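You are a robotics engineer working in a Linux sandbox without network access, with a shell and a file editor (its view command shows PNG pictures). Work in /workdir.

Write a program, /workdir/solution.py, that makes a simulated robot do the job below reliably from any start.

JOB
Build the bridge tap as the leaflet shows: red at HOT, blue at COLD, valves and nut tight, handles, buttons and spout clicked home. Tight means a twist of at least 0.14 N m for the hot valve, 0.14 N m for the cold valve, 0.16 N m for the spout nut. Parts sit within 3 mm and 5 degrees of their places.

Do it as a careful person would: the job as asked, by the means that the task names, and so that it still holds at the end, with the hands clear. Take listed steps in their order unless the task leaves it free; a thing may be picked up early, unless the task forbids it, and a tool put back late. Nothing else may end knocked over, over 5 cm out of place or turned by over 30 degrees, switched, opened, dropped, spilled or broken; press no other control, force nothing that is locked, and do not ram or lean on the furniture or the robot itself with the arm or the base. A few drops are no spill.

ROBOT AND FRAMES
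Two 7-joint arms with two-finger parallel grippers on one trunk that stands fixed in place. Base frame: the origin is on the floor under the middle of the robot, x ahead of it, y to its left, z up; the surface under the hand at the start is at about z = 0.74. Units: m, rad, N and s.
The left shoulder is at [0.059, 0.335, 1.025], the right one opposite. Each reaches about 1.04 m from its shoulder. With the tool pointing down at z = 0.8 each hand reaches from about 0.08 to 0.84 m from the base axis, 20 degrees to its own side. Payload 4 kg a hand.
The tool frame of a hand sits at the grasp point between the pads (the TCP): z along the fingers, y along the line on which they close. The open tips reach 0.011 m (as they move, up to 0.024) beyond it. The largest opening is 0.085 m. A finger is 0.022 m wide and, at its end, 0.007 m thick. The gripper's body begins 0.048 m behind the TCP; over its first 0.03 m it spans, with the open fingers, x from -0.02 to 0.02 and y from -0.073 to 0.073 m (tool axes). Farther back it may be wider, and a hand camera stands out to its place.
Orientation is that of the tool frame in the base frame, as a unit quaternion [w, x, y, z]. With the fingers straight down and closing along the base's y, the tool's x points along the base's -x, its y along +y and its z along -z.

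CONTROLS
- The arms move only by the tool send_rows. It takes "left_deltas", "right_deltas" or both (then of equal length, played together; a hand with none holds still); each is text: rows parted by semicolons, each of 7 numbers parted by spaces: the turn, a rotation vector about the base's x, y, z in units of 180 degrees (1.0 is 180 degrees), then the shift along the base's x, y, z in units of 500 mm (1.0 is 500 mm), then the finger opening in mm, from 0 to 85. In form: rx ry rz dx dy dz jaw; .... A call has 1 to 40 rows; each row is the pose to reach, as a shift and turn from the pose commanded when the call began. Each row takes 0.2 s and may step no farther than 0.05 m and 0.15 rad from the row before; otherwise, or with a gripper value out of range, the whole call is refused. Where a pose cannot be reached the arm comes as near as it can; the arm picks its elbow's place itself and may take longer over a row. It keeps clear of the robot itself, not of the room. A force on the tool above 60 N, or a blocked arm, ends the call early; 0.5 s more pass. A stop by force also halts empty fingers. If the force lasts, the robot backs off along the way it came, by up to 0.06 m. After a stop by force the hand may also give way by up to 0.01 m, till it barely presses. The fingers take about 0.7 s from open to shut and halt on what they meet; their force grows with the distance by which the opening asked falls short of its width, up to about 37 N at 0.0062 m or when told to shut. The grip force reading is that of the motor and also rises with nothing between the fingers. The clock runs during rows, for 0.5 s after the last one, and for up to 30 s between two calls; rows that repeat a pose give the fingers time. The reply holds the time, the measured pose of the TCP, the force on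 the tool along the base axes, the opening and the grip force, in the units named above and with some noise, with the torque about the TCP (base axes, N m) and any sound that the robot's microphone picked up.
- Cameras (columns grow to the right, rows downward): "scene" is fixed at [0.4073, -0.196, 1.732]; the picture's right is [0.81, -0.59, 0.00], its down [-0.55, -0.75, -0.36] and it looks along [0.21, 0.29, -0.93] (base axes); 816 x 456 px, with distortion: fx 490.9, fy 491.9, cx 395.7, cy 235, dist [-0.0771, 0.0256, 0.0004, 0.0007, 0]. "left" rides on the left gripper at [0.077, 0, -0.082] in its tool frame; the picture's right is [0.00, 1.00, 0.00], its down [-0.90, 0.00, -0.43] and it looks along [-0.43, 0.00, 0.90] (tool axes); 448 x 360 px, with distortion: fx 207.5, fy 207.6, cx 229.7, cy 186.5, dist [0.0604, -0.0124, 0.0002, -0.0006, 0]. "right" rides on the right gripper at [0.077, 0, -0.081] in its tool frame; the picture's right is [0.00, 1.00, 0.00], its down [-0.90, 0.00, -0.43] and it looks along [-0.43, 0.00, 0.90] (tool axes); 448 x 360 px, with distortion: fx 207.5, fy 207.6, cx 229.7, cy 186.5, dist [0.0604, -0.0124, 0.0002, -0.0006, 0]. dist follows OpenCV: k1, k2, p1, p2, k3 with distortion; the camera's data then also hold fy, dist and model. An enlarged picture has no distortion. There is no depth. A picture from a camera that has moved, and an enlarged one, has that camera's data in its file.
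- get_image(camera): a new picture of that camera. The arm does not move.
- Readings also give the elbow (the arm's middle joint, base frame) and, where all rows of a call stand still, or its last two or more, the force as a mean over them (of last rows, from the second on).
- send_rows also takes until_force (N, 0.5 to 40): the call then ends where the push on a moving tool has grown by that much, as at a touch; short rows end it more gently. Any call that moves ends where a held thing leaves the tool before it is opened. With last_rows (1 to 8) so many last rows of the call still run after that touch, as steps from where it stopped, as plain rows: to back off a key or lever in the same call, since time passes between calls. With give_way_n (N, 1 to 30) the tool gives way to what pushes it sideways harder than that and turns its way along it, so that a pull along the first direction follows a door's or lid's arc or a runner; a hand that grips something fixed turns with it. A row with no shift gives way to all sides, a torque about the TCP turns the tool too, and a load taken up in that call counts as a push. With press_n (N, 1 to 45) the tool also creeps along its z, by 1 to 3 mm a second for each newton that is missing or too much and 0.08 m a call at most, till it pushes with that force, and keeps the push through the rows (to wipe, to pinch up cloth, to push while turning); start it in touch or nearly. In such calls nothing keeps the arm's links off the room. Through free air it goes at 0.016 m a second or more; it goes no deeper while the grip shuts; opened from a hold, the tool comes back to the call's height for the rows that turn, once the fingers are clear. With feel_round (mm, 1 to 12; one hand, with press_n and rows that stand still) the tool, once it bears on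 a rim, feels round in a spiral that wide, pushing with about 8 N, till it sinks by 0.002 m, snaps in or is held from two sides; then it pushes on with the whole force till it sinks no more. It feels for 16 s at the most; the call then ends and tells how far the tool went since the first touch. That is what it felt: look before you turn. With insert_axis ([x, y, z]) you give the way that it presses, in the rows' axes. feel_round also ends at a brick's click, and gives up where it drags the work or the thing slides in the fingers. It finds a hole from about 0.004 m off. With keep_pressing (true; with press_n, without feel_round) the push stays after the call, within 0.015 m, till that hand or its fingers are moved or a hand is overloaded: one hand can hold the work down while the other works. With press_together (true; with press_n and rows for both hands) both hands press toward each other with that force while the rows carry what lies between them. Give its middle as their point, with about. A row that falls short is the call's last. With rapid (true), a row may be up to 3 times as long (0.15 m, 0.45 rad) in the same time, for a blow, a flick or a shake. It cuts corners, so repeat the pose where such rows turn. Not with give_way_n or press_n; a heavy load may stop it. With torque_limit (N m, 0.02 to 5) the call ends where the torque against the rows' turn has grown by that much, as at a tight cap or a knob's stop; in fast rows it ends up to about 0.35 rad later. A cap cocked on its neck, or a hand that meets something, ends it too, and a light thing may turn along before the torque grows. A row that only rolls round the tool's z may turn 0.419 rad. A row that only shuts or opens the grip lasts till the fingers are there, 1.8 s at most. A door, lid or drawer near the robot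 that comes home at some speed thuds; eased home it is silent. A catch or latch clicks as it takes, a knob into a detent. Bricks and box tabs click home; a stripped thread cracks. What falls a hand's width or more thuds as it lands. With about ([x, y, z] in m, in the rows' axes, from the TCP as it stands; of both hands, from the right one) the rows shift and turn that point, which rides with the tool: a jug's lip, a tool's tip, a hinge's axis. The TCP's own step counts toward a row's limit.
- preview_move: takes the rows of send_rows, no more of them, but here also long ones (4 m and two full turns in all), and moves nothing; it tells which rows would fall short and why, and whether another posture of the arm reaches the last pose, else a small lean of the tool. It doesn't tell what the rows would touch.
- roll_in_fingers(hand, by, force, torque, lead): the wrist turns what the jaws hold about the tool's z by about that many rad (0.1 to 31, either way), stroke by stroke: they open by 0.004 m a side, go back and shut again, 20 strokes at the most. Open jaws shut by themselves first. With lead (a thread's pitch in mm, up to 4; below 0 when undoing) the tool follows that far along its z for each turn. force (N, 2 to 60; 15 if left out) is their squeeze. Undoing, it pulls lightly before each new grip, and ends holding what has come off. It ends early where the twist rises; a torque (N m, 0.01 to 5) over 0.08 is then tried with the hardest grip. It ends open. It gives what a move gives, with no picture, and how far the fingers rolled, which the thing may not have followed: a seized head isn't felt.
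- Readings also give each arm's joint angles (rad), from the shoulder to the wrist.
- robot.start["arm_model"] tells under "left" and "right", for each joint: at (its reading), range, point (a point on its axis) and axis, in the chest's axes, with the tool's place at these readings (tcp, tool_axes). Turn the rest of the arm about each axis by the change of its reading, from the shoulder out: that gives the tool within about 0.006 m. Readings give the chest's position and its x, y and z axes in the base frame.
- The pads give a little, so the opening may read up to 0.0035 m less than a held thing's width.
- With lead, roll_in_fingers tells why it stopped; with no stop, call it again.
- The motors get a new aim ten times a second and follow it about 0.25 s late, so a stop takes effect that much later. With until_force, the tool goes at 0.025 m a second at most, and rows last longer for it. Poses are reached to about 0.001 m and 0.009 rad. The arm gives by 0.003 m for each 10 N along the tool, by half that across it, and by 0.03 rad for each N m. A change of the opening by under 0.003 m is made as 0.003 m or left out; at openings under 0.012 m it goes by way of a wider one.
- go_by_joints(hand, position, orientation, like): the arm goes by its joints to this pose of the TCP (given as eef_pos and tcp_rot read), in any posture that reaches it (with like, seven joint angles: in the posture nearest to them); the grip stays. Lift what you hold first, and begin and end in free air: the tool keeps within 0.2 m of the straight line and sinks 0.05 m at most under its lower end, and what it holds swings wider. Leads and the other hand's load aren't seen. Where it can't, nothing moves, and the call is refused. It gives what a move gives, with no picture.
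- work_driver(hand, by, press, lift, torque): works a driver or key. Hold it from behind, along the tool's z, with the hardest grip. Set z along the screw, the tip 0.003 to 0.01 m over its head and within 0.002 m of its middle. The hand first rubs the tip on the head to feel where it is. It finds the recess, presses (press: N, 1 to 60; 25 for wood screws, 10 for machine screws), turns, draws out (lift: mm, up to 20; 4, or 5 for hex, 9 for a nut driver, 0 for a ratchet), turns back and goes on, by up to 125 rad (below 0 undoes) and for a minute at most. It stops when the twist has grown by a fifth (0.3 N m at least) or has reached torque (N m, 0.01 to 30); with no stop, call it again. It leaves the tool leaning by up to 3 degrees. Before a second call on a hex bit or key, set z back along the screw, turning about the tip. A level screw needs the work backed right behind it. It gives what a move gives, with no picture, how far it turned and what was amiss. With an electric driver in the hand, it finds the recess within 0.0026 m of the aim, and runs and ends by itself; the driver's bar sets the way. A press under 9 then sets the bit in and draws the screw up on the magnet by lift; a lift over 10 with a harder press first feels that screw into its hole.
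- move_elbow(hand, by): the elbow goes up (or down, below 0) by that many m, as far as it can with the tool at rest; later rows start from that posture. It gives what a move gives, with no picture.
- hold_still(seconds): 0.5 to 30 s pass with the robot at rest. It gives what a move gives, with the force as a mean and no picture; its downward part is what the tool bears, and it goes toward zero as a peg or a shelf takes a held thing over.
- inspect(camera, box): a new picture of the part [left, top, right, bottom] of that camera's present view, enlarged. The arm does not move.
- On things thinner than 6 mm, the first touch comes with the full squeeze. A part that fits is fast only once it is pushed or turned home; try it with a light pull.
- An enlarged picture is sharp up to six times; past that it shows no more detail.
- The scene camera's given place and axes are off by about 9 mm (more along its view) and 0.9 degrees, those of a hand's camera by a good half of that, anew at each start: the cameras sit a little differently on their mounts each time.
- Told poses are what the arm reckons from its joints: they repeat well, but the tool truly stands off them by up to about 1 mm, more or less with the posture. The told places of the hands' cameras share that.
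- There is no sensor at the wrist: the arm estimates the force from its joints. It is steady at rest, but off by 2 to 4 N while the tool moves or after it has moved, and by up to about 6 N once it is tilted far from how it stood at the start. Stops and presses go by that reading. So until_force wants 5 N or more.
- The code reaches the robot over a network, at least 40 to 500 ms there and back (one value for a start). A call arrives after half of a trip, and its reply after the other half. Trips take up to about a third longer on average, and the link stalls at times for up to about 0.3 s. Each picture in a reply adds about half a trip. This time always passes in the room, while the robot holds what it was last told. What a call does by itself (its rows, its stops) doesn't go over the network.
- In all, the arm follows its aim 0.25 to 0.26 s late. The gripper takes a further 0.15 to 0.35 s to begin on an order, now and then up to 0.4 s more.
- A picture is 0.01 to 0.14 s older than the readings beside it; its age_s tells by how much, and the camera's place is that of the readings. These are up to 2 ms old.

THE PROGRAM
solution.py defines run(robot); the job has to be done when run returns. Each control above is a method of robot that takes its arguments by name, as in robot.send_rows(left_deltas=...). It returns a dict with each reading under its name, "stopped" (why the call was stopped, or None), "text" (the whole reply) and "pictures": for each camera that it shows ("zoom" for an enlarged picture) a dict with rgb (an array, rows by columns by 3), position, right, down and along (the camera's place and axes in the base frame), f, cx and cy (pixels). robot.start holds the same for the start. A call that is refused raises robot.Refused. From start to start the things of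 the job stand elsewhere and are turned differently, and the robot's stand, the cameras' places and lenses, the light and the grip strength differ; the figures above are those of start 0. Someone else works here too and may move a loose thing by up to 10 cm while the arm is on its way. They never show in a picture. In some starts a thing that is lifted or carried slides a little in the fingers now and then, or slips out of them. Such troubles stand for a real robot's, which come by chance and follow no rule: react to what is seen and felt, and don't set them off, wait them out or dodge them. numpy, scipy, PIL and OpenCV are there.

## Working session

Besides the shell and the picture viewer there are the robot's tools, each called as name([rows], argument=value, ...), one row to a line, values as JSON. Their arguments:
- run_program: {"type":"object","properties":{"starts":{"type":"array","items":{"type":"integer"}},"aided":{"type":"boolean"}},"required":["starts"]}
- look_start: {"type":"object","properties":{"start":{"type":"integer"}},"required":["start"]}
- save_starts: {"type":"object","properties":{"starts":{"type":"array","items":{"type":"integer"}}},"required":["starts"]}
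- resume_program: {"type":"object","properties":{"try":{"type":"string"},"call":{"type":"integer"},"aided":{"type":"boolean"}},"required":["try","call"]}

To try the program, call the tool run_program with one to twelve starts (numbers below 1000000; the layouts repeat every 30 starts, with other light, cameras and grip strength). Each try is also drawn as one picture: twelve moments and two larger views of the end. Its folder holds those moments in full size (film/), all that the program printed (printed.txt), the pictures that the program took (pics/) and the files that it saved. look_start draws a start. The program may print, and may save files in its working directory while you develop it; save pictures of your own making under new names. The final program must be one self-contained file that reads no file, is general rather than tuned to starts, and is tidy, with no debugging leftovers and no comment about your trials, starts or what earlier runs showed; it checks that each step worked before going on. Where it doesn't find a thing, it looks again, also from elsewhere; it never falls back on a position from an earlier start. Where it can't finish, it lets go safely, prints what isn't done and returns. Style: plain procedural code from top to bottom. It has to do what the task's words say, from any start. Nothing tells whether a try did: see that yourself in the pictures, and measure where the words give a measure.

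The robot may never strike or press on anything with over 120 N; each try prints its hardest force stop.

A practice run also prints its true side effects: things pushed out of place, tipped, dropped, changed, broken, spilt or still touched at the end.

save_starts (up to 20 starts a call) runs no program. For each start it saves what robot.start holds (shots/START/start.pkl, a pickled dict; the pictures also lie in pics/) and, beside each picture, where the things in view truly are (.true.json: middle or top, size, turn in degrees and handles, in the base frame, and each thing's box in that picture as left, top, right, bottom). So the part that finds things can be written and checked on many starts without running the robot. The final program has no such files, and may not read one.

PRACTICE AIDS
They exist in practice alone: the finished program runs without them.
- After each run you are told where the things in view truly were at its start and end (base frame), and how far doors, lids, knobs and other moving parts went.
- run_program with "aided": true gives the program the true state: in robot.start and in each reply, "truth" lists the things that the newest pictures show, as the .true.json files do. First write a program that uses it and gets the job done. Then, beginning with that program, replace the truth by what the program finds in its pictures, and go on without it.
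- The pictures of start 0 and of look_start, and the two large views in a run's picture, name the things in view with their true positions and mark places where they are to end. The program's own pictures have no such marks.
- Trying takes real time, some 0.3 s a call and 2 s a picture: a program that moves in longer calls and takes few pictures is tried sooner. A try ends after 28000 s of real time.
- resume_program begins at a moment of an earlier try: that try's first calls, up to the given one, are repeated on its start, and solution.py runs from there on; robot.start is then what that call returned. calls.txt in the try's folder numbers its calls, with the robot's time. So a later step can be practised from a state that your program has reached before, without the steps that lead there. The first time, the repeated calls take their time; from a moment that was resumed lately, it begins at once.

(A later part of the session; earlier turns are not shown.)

```bash
cd /workdir; cat dev/p4_plan.py dev/p6_steps.py dev/hooks.py dev/x2.py dev/dv.py
```

```text
# ---------------------------------------------------------------- the parts, and room for the hands

def in_metres(**sizes):
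    return {name: np.multiply(size, MM) for name, size in sizes.items()}


# Heights above a part's own foot: height; floor, the lowest that the fingertips may go; the pads' hold is
# bite above that. Heights of its foot above the body's: stored; entry, where it first meets the tap;
# rest, where it comes to lie; seat, where it is home.
KINDS = {
    "valve": in_metres(radius=13.5, height=60, width=(21, 29), floor=24, bite=5, stored=2, entry=62, rest=49, seat=42),
    "shroud": in_metres(radius=20.5, height=24, width=(38, 43), floor=5, bite=7, stored=0, entry=102, rest=62, seat=62),
    "ring": in_metres(radius=21, height=8, width=(38, 44), floor=1.8, bite=3, stored=0, entry=83, rest=66, seat=66),
    "nut": in_metres(radius=20.5, height=16, width=(38, 43), floor=4, bite=6, stored=0, entry=83, rest=79, seat=74),
    "handle": in_metres(radius=29, height=26, width=(21, 26), floor=17.5, bite=4, stored=0, entry=102, rest=89, seat=89),
    "button": in_metres(radius=11, height=16, width=(19, 24), floor=7.8, bite=4, stored=16, entry=115, rest=110, seat=109),
    "spout": in_metres(radius=12.5, height=157, width=(15, 22), floor=135, bite=13, stored=0, entry=90, rest=61, seat=59),
}
LEAFLET = [("valve", "red"), ("valve", "blue"), ("shroud", "blue"), ("shroud", "red"), ("ring", None), ("nut", None),
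           ("handle", "blue"), ("handle", "red"), ("button", "blue"), ("button", "red"), ("spout", None)]
HAND_BOXES = [np.array([[-0.02, -0.073, -0.078], [0.02, 0.073, -0.048]]),
              np.array([[-0.042, -0.045, -0.16], [0.042, 0.045, -0.078]]),
              np.array([[0.04, -0.03, -0.125], [0.105, 0.03, -0.066]])]
LATTICE = np.array(np.meshgrid(*[[0, 0.5, 1]] * 3)).reshape(3, -1).T


def on_tap(part, height):
    return STATE["tap"] @ frame(np.add(SITES[part["side"]], KINDS[part["kind"]][height] * UP))


def built_at(side):
    """The shapes and poses of what stands at one of the tap's three sites so far."""
    base = SHAPES["column" if side else "boss"], STATE["tap"] @ frame(SITES[side])
    return [base] + [(SHAPES[p["kind"]], on_tap(p, "seat")) for p in STATE["parts"] if p["fitted"] and p["side"] == side]


def obstacles(but=None):
    """What is in the way, as rounded upright boxes: (pose, half sizes, rounding, top)."""
    tap = STATE["tap"]
    boxes = [(tap, (0.065, 0.12), 0, tap[2, 3] + 0.012), (tap, (0, 0.075), 0.021, tap[2, 3] + 0.066),
             (tap, (0, 0), 0.015, tap[2, 3] + BOSS_TOP[2])] + STATE["fixtures"]
    for part in STATE["parts"]:
        pose, kind = on_tap(part, "seat") if part["fitted"] else part["pose"], KINDS[part["kind"]]
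        if pose is not None and part is not but:
            half = (0.055 if part["kind"] == "spout" else 0, 0)
            middle = frame(place(pose, [half[0], 0, 0]), turn(bearing(pose[:3, 0]) * UP))
            boxes.append((middle, half, kind["radius"], pose[2, 3] + kind["height"]))
    return boxes


def beside(box, points):
    pose, half, rounding, _ = box
    return np.linalg.norm(np.maximum(np.abs(local(pose, points)[:, :2]) - half, 0), axis=1) - rounding


def clearance(pose, opening, boxes):
    """The smallest gap between the hand at a pose and the boxes."""
    points = place(pose, np.vstack([low + LATTICE * (high - low) for low, high in finger_boxes(opening) + HAND_BOXES]))
    return min(np.maximum(beside(box, points), points[:, 2] - box[3]).min() for box in boxes)


def travel(hand, pose, opening=None, step=0.04, load=None):
    """Go up, across above whatever stands on the way, and down to a pose."""
    start, hanging = tool_pose(hand), 0.03
    if load:
        hanging = max(hanging, start[2, 3] - (start @ load["held"])[2, 3])
    way = np.linspace(start[:3, 3], pose[:3, 3], 25)
    height = -np.inf
    for box in obstacles(load):
        gap = beside(box, way).min()
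        if gap < 0.125:
            height = max(height, box[3] + (hanging + 0.012 if gap < 0.06 else -0.04))
    raised = [within_reach(hand, shifted(p, (height - p[2, 3]) * UP)) for p in (start, pose) if p[2, 3] < height - 0.002]
    return go(hand, *raised, pose, opening=opening, step=step)


def grasp_pose(kind, pose, azimuth, lean):
    """The tool's pose for holding an upright part."""
    sizes, axes = KINDS[kind], pointing(azimuth, lean)
    hold = sizes["floor"] + sizes["bite"] * np.cos(lean) + 0.011 * abs(np.sin(lean))
    return frame(pose[:3, 3] + hold * UP - axes[:, 2] * (fingertip(sizes["width"].mean()) - sizes["bite"]), axes)


def strain(hand, pose):
    """How awkward a pose is for an arm, with room to lift from it; infinite where it is out of reach."""
    twist = abs(wrap(heading(pose) - outward(hand, pose[:3, 3])))
    span = stretch(hand, pose)
    return np.inf if span > FULL_STRETCH or twist > 2.2 else 0.1 * twist + 2 * max(span - 0.68, 0)


def best_delivery(hand, part, held):
    """The least strain and the turn of the part about its axis with which the hand can set it in."""
    target = shifted(on_tap(part, "entry"), 0.012 * UP)
    turns = {"handle": np.arange(4) * np.pi / 2, "spout": [np.pi]}.get(part["kind"], np.arange(24) * np.pi / 12)
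    to_tool = np.linalg.inv(held)
    return min((strain(hand, target @ frame(axes=turn(angle * UP)) @ to_tool), angle) for angle in turns)


def plan_grasp(part, hands=HANDS):
    """The hand, azimuth and lean that best take an upright part and bring it to its place."""
    kind, pose, boxes = part["kind"], part["pose"], obstacles(part)
    opening, plans = KINDS[kind]["width"][1] + 0.012, []
    for hand in hands:
        for lean in np.arange(0, 0.61, 0.06):
            for twist in np.arange(-2.1, 2.11, 0.3):
                azimuth = outward(hand, pose[:3, 3]) + twist
                grasp = grasp_pose(kind, pose, azimuth, lean)
                cost = strain(hand, shifted(grasp, 0.035 * UP)) + 3 * lean
                if cost < min(plans, default=[np.inf])[0]:
                    cost += best_delivery(hand, part, np.linalg.inv(grasp) @ pose)[0]
                    cost += 200 * max(0.006 - clearance(grasp, opening, boxes), 0)
                    plans.append((cost, hand, azimuth, lean))
    best = min(plans, default=[np.inf])
    return best[1:] if np.isfinite(best[0]) else None


# ---------------------------------------------------------------- taking and setting in

STROKE = 4 * np.pi / 3
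PITCH = 1.5 * MM
GUIDE = {"valve": 0, "shroud": 1, "ring": 0, "nut": 0, "handle": 1, "button": 3, "spout": 2}


def holding(hand, kind):
    low, high = KINDS[kind]["width"]
    return low < reading(hand, "grip_width") < high


def close_look(hand, part):
    """Measure a standing part from near by; tells whether it is there."""
    shape, pose = SHAPES[part["kind"]], part["pose"]
    view = look(hand, place(pose, middle_of(shape)), KINDS[part["kind"]]["radius"] + 0.022)
    others = STATE["holders"]
    turns = np.arange(-0.3, 0.31, 0.1) if part["kind"] == "handle" else [0]
    score, pose = best_of(view, shape, [pose @ frame(axes=turn(a * UP)) for a in turns], 0.015, others=others)
    pose, quality, _ = fit([view], shape, pose, LEVEL, others)
    report("close", view, part, pose, score, quality)
    if quality > 0.4:
        part["pose"] = pose
    return quality > 0.4


def take(part):
    """Pick up an upright part; gives the hand that holds it."""
    kind = part["kind"]
    hand, azimuth, lean = plan_grasp(part)
    print("plan", kind, part["side"], hand, round(azimuth, 2), round(lean, 2))
    opening = KINDS[kind]["width"][1] + 0.012
    use(hand)
    above = KINDS[kind]["height"] - KINDS[kind]["floor"] + 0.02
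    travel(hand, within_reach(hand, shifted(grasp_pose(kind, part["pose"], azimuth, lean), above * UP)), opening)
    if not close_look(hand, part):
        return None
    grasp = grasp_pose(kind, part["pose"], azimuth, lean)
    go(hand, within_reach(hand, shifted(grasp, (above - 0.012) * UP)), grasp, step=0.02)
    settle(hand, grasp)
    nudge(hand, opening=0)
    part["held"] = np.linalg.inv(tool_pose(hand)) @ part["pose"]
    part["held"][1, 3] = 0
    brief(hand, "grip")
    nudge(hand, 0.035 * UP, rows=3)
    return hand if holding(hand, kind) else None


def sight_site(hand, part):
    """Measure where the part's site on the tap stands, as this hand sees it."""
    built = built_at(part["side"])
    shape, pose = built[GUIDE[part["kind"]]]
    others = [item for item in built if item[0] is not shape]
    view = look(hand, on_tap(part, "entry")[:3, 3], 0.04)
    others.append((SHAPES[part["kind"]], view["fingers"][0] @ part["held"]))
    score, found = best_of(view, shape, [pose], 0.012, others=others)
    found, quality, _ = fit([view], shape, found, LEVEL, others)
    report("site", view, None, found, score, quality)
    if quality > 0.4:
        STATE["tap"] = shifted(STATE["tap"], found[:3, 3] - pose[:3, 3])
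    return quality > 0.4


def sight_held(hand, part):
    """Measure how the part sits in the fingers."""
    shape = SHAPES[part["kind"]]
    view = look(hand, place(tool_pose(hand) @ part["held"], KINDS[part["kind"]]["height"] / 2 * UP), 0.034)
    tool = view["fingers"][0]
    score, pose = best_of(view, shape, [tool @ part["held"]], 0.008, level=False)
    pose, quality, _ = fit([view], shape, pose, [0.002, 0.002, 0.002, 0.1, 0.1, 0.1], prior=tool @ part["held"])
    held = np.linalg.inv(tool) @ pose
    report("held", view, part, pose, score, quality, (held[:3, 3] - part["held"][:3, 3]) / MM, np.degrees(rotation_vector(held[:3, :3] @ part["held"][:3, :3].T)))
    if quality > 0.4:
        part["held"] = held
    return quality > 0.4


def hover_pose(part, angle):
    target = shifted(on_tap(part, "entry"), 0.005 * UP) @ frame(axes=turn(angle * UP))
    return target @ np.linalg.inv(part["held"])


def foot_height(hand, part):
    return (tool_pose(hand) @ part["held"])[2, 3] - STATE["tap"][2, 3]


def set_in(hand, part):
    """Carry the held part to its site and lower it until it rests."""
    kind = KINDS[part["kind"]]
    angle = best_delivery(hand, part, part["held"])[1]
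    hover = hover_pose(part, angle)
    back = turn(heading(hover) * UP) @ [-0.045, 0, 0.02]
    travel(hand, within_reach(hand, shifted(hover, back)), step=0.035, load=part)
    if not holding(hand, part["kind"]) or not sight_site(hand, part):
        return False
    go(hand, shifted(hover_pose(part, angle), 0.006 * UP), hover_pose(part, angle), step=0.025)
    if not holding(hand, part["kind"]) or not sight_held(hand, part):
        return False
    settle(hand, hover_pose(part, angle))
    brief(hand, "hover"); true(NAME(part), "tap body")
    depth = kind["entry"] + 0.005 - kind["rest"]
    press(hand, 8, int(5 + depth / 0.003))
    brief(hand, "pressed %.1f" % (foot_height(hand, part) / MM)); true(NAME(part), "tap body")
    if foot_height(hand, part) > kind["rest"] + 0.003:
        nudge(hand, rows=5, press_n=10, insert_axis=[0, 0, -1], feel_round=3)
        press(hand, 8, int(5 + depth / 0.003))
        brief(hand, "felt %.1f" % (foot_height(hand, part) / MM)); true(NAME(part), "tap body")
    return foot_height(hand, part) < kind["rest"] + 0.003


def unload(hand):
    """Take back the push that a press has left in the arm."""
    for _ in range(3):
        force = reading(hand, "force")[2]
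        if force < 4:
            return
        nudge(hand, min(force - 2, 40) * 0.0005 * UP)


def let_go(hand, part, rise=0.03):
    unload(hand)
    opening = KINDS[part["kind"]]["width"][1] + 0.01
    send(hand, [((0, 0, 0), (0, 0, 0), opening), ((0, 0, 0), rise / 2 * UP, opening), ((0, 0, 0), rise * UP, opening)])


def screw_home(part, hand):
    """Turn a part that rests on its thread clockwise, stroke by stroke, until it is tight."""
    kind = KINDS[part["kind"]]
    opening, sunk = kind["width"][1] + 0.008, 0.0
    pose = on_tap(part, "rest")
    azimuth = outward(hand, pose[:3, 3]) + STROKE / 2
    for stroke in range(12):
        grip = grasp_pose(part["kind"], shifted(pose, -sunk * UP), azimuth, 0)
        here = tool_pose(hand)
        back = wrap(azimuth - heading(here) - 2.5) + 2.5
        rows = int(2 + abs(back) / 0.4)
        shift = grip[:3, 3] - here[:3, 3]
        send(hand, [((0, 0, 0), (0, 0, 0), opening)] + [(back * t * UP, shift * t, opening) for t in np.arange(1, rows + 1) / rows])
        settle(hand, grip, 0.6 * MM)
        free = reading(hand, "wrist_torque")[2]
        sink = min(PITCH * STROKE / (2 * np.pi), kind["rest"] - kind["seat"] - sunk)
        rows = [((0, 0, 0), (0, 0, 0), 0)] + [(-STROKE * t * UP, -(sink + (stroke == 0) * 0.002) * t * UP, 0) for t in np.arange(1, 12) / 11]
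        reply = send(hand, rows, torque_limit=0.45)
        sunk += sink
        brief(hand, "stroke %d" % stroke); true(NAME(part), "tap body")
        if reply["stopped"]:
            for _ in range(6):
                nudge(hand, spin=-0.025 * UP)
                print("    torque", reading(hand, "wrist_torque")[2], free, round(heading(tool_pose(hand)), 3))
                if reading(hand, "wrist_torque")[2] - free > 0.45:
                    true(NAME(part), "tap body")
                    nudge(hand, spin=0.02 * UP)
                    return True
    return False


def nearest_hand(point):
    return min(HANDS, key=lambda hand: np.linalg.norm(point - STATE[hand]["shoulder"]) - 0.02 * (hand == STATE.get("busy")))


# ================================================================ DEV ONLY
import pickle, time, traceback
np.set_printoptions(suppress=True, linewidth=200, precision=4)
LOG = []
TRUTH = {}
_act, _look = act, look
def act(control, **arguments):
    reply = _act(control, **arguments)
    STATE["calls"] = STATE.get("calls", 0) + 1
    seen = {}
    for t in reply.get("truth", None) or []:
        seen.setdefault(t["name"], []).append(t)
    TRUTH.update(seen)
    extra = {k: v for k, v in reply.items() if not k.startswith(("left", "right", "chest")) and k not in ("text", "pictures", "truth", "clock") and v is not None}
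    if extra and control not in ("inspect", "get_image"):
        print("   !", STATE["calls"], reply.get("clock"), str(extra)[:230])
    LOG.append(dict(n=STATE["calls"], control=control, arguments=arguments, truth=reply.get("truth"),
                    reply={k: v for k, v in reply.items() if k not in ("pictures", "truth", "text")}))
    return reply
def look(hand, point, radius):
    view = _look(hand, point, radius)
    LOG[-1].update(hand=hand, point=np.array(point), mount=np.array(STATE[hand]["mount"]), fingers=view["fingers"], told=view["told"],
                   tag=[f.name for f in traceback.extract_stack()[-4:-1]])
    view["n"] = STATE["calls"]
    return view
def brief(hand, tag=""):
    r = STATE["readings"]
    print(tag, "#%d" % STATE["calls"], r.get("clock"), hand, r[hand + "_eef_pos"], "F", r[hand + "_force"], "T", r[hand + "_wrist_torque"], "w", r[hand + "_grip_width"], "q", np.round(r[hand + "_joint angles"], 2))
def true(*names):
    print("      truth", [(t["name"], t["centre"], t["yaw"], t["tilt"]) for n in names for t in TRUTH.get(n, [])])
def dump():
    pickle.dump(dict(log=LOG, state={k: v for k, v in STATE.items() if k not in ("robot", "readings")}), open("log.pkl", "wb"))
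def NAME(part):
    k, s = part["kind"], part["side"]
    return {"shroud": "valve shroud", "ring": "bearing ring", "nut": "spout nut", "spout": "swivel spout"}.get(k) or {"red": "hot ", "blue": "cold "}[s] + k
def report(tag, view, part, pose, score, quality, *more):
    LOG[view["n"] - 1].update(found=pose, kind=part and part["kind"], what=tag)
    tilt = np.degrees(rotation_vector(pose[:3, :3]))
    print("  ", tag, "#%d" % view["n"], "score %.2f quality %.2f" % (score, quality), pose[:3, 3], "tilt", np.degrees(pose[:2, 2]).round(1), "yaw %.1f" % np.degrees(bearing(pose[:3, 0])), *[np.round(m, 1) for m in more])
    if part: true(NAME(part))
def begin(robot):
    STATE.clear()
    STATE.update(robot=robot, readings=dict(robot.start))
    for hand in HANDS:
        STATE[hand] = describe_hand(robot.start, hand)
    STATE["parts"] = [dict(kind=k, side=s, pose=None, fitted=False) for k, s in LEAFLET]
    STATE["tap"] = frame([0.668, 0.004, 0.748])
    STATE["fixtures"] = [(frame([0.68, 0.18, 0]), (0.11, 0.02), 0, 0.773)]
    STATE["holders"] = []
def truth_survey():
    z = STATE["tap"][2, 3]
    where = {("valve", "red"): (0.66, 0.18, 0), ("valve", "blue"): (0.595, 0.18, 0), ("shroud", "red"): (0.675, 0.27, 0), ("shroud", "blue"): (0.595, 0.27, 0),
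             ("ring", None): (0.755, 0.27, 0), ("nut", None): (0.57, -0.185, 0), ("handle", "red"): (0.595, -0.28, 0), ("handle", "blue"): (0.695, -0.28, 0.35),
             ("button", "red"): (0.765, 0.18, 0), ("button", "blue"): (0.715, 0.18, 0), ("spout", None): (0.82, -0.129, np.pi / 2)}
    for p in STATE["parts"]:
        x, y, a = where[p["kind"], p["side"]]
        p["pose"] = frame([x, y, z + KINDS[p["kind"]]["stored"]], turn(a * UP))
        if p["kind"] in ("valve", "button"):
            STATE["holders"].append(([rod(30, (0, 0, 0), (0, 0, 22))], frame([x, y, z])))
def truth_update(part):
    t = min(TRUTH[NAME(part)], key=lambda t: np.linalg.norm(np.array(t["centre"]) - part["pose"][:3, 3]))
    print("  TRUE", t)
    if t["tilt"] < 10 and part["kind"] != "spout":
        part["pose"] = frame([*t["centre"][:2], t["foot_top_z"][0]], turn(np.radians(t["yaw"]) * UP))
        return True
def run(robot):
    try:
        begin(robot)
        for hand in HANDS:
            pose = rest_pose(hand)
            act("go_by_joints", hand=hand, position=list(pose[:3, 3]), orientation=list(np.roll(Rotation.from_matrix(pose[:3, :3]).as_quat(), 1)), like=EASY_POSTURE)
        print(calibrate(), [STATE[h]["mount"] * 1e3 for h in HANDS], STATE["tap"][:3, 3])
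        truth_survey()
        for part in STATE["parts"][:-1]:
            ok = False
            for attempt in range(3):
                hand = take(part)
                if hand and set_in(hand, part):
                    ok = True
                    break
                print("FAILED", part["kind"], part["side"], hand)
                if hand and holding(hand, part["kind"]):
                    nudge(hand, 0.03 * UP, rows=2)
                    if set_in(hand, part):
                        ok = True
                        break
                    return
                act("get_image", camera="scene")
                if not truth_update(part):
                    return
            if not ok:
                return
            if part["kind"] in ("valve", "nut"):
                STATE["busy"] = hand
                own = nearest_hand(on_tap(part, "rest")[:3, 3])
                if own != hand or tool_pose(hand)[2, 2] > -0.9995:
                    let_go(hand, part, 0.045)
                    part["fitted"] = True
                    use(own)
                    grip = grasp_pose(part["kind"], on_tap(part, "rest"), outward(own, on_tap(part, "rest")[:3, 3]), 0)
                    travel(own, shifted(grip, 0.045 * UP), 0.05)
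                    shape, pose = SHAPES[part["kind"]], on_tap(part, "rest")
                    view = look(own, place(pose, middle_of(shape)), 0.035)
                    others = built_at(part["side"])[:-1]
                    score, found = best_of(view, shape, [pose], 0.008, others=others)
                    found, quality, _ = fit([view], shape, found, LEVEL, others)
                    report("resting", view, part, found, score, quality)
                    STATE["tap"] = shifted(STATE["tap"], found[:3, 3] - pose[:3, 3])
                    go(own, grasp_pose(part["kind"], on_tap(part, "rest"), outward(own, pose[:3, 3]), 0), step=0.02)
                else:
                    unload(hand)
                hand = own
                print("screwed", screw_home(part, hand))
            if part["kind"] in ("handle", "button"):
                for f in (15, 25, 35, 45):
                    heard = press(hand, f, 6)
                    brief(hand, "push %d %.1f" % (f, foot_height(hand, part) / MM)); true(NAME(part), "tap body")
                    if heard:
                        break
            let_go(hand, part, 0.045)
            part["fitted"] = True
            view = look(hand, on_tap(part, "seat")[:3, 3] + 0.01 * UP, 0.04)
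            report("after", view, part, on_tap(part, "seat"), 0, 0)
        for hand in HANDS:
            park(hand)
    finally:
        dump()
"""offline helpers"""
import json,pickle,sys,glob,time
from PIL import Image
for _f in sorted(glob.glob('/workdir/dev/p[0-9]_*.py')): exec(open(_f).read())
np.set_printoptions(suppress=True,linewidth=190,precision=4)
def loadpic(path):
    d=json.load(open(path+'.json')); d['rgb']=np.array(Image.open(path+'.png').convert('RGB')); return d
def loadrun(name):
    d=pickle.load(open(f'/workdir/runs/{name}/log.pkl','rb'))
    pics=sorted(glob.glob(f'/workdir/runs/{name}/pics/*_zoom.json'))
    ins=[e for e in d['log'] if e['control']=='inspect']
    pics=pics[len(pics)-len(ins):]
    for e,p in zip(ins,pics): e['path']=p[:-5]
    d['by']={e['n']:e for e in d['log']}; d['looks']=ins
    return d
def viewof(e,mount=None):
    v=make_view(loadpic(e['path']),e['mount'] if mount is None else mount,e.get('fingers')); v['n']=e['n']; return v
def draw(view,items,scale=2,others=(),text=None):
    im=cv2.resize(np.clip(view['rgb'],0,255).astype(np.uint8),None,fx=scale,fy=scale,interpolation=cv2.INTER_CUBIC)
    for shape,pose in items:
        p,t=outline(view,shape,pose,others,pixels=5)
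        for u,v in project(view,place(pose,p)):
            if abs(u)<5000 and abs(v)<5000: cv2.circle(im,(int(round((u+.5)*scale-.5)),int(round((v+.5)*scale-.5))),1 if scale>1 else 0,(0,255,0),-1)
    if text is not None: cv2.putText(im,str(text),(3,14),0,0.5,(255,255,0),1)
    return im
def sheet(ims,cols,path='/workdir/pics/a.png'):
    h=max(i.shape[0] for i in ims); w=max(i.shape[1] for i in ims); rows=(len(ims)+cols-1)//cols
    m=np.zeros((rows*h,cols*w,3),np.uint8)
    for k,i in enumerate(ims): m[(k//cols)*h:(k//cols)*h+i.shape[0],(k%cols)*w:(k%cols)*w+i.shape[1]]=i
    Image.fromarray(m).save(path)
```

View /workdir/start0/pics/000_scene.png

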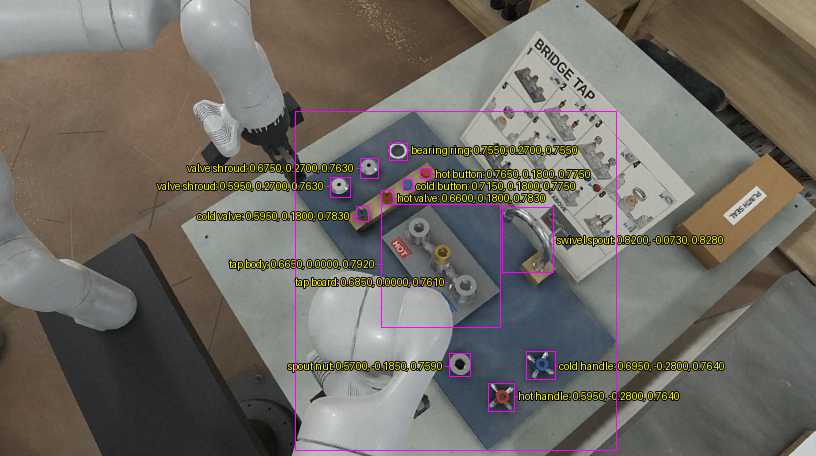

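```bash
cd /workdir; ls runs; ls runs/013_start3 | head; ls runs/012_start12/pics | head -80; cat shots/0/pics/000_scene.true.json 2>/dev/null | head -c 6000; ls shots/0 shots/0/pics
```

```text
002_start1
004_start2
005_start5
006_start5
007_start5
008_start5
009_start5
010_start5
011_start5
012_start12
012_start2
012_start21
013_start3
013_start4
calls.txt
film
film.png
log.pkl
pics
printed.txt
solution.py
000_left.json
000_left.png
000_right.json
000_right.png
000_scene.json
000_scene.png
006_left.json
006_left.png
007_zoom.json
007_zoom.png
008_zoom.json
008_zoom.png
009_zoom.json
009_zoom.png
010_zoom.json
010_zoom.png
013_zoom.json
013_zoom.png
015_zoom.json
015_zoom.png
017_zoom.json
017_zoom.png
020_zoom.json
020_zoom.png
022_zoom.json
022_zoom.png
026_right.json
026_right.png
027_zoom.json
027_zoom.png
028_zoom.json
028_zoom.png
029_zoom.json
029_zoom.png
030_zoom.json
030_zoom.png
033_zoom.json
033_zoom.png
035_zoom.json
035_zoom.png
038_zoom.json
038_zoom.png
040_zoom.json
040_zoom.png
043_zoom.json
043_zoom.png
{"time_s": 0.0, "things": [{"name": "valve shroud", "centre": [0.595, 0.27, 0.763], "size": [0.041, 0.041, 0.024], "yaw": -90.0, "tilt": 0, "foot_top_z": [0.751, 0.775], "box": [330, 177, 350, 197]}, {"name": "valve shroud", "centre": [0.675, 0.27, 0.763], "size": [0.041, 0.041, 0.024], "yaw": -90.0, "tilt": 0, "foot_top_z": [0.751, 0.775], "box": [360, 158, 378, 178]}, {"name": "bearing ring", "centre": [0.755, 0.27, 0.755], "size": [0.042, 0.042, 0.008], "yaw": -90.0, "tilt": 0, "foot_top_z": [0.751, 0.759], "box": [389, 143, 407, 160]}, {"name": "hot valve", "centre": [0.66, 0.18, 0.783], "size": [0.027, 0.023, 0.06], "yaw": -90.0, "tilt": 0, "foot_top_z": [0.753, 0.813], "box": [381, 190, 393, 204]}, {"name": "hot handle", "centre": [0.595, -0.28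, 0.764], "size": [0.058, 0.058, 0.026], "yaw": -90.0, "tilt": 0, "foot_top_z": [0.751, 0.777], "box": [488, 383, 514, 411]}, {"name": "hot button", "centre": [0.765, 0.18, 0.775], "size": [0.022, 0.022, 0.016], "yaw": -90.0, "tilt": 0, "foot_top_z": [0.767, 0.783], "box": [420, 168, 431, 178]}, {"name": "cold valve", "centre": [0.595, 0.18, 0.783], "size": [0.027, 0.023, 0.06], "yaw": -90.0, "tilt": 0, "foot_top_z": [0.753, 0.813], "box": [356, 206, 368, 221]}, {"name": "cold handle", "centre": [0.695, -0.28, 0.764], "size": [0.058, 0.058, 0.026], "yaw": -70.0, "tilt": 0, "foot_top_z": [0.751, 0.777], "box": [526, 351, 555, 379]}, {"name": "cold button", "centre": [0.715, 0.18, 0.775], "size": [0.022, 0.022, 0.016], "yaw": -90.0, "tilt": 0, "foot_top_z": [0.767, 0.783], "box": [403, 179, 412, 190]}, {"name": "spout nut", "centre": [0.57, -0.185, 0.759], "size": [0.041, 0.041, 0.016], "yaw": -90.0, "tilt": 0, "foot_top_z": [0.751, 0.767], "box": [449, 353, 470, 376]}, {"name": "swivel spout", "centre": [0.82, -0.073, 0.828], "size": [0.025, 0.134, 0.155], "yaw": 180.0, "tilt": 2, "foot_top_z": [0.748, 0.908], "box": [502, 207, 553, 272]}, {"name": "tap body", "centre": [0.665, 0.0, 0.792], "size": [0.24, 0.13, 0.083], "yaw": -90.0, "tilt": 0, "foot_top_z": [0.751, 0.834], "box": [381, 204, 500, 327]}, {"name": "tap board", "centre": [0.685, 0.0, 0.761], "size": [0.68, 0.34, 0.042], "yaw": -90.0, "tilt": 0, "foot_top_z": [0.74, 0.782], "box": [295, 111, 616, 450]}]}shots/0:
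pics
start.pkl

shots/0/pics:
000_left.json
000_left.png
000_left.true.json
000_right.json
000_right.png
000_right.true.json
000_scene.json
000_scene.png
000_scene.true.json
```

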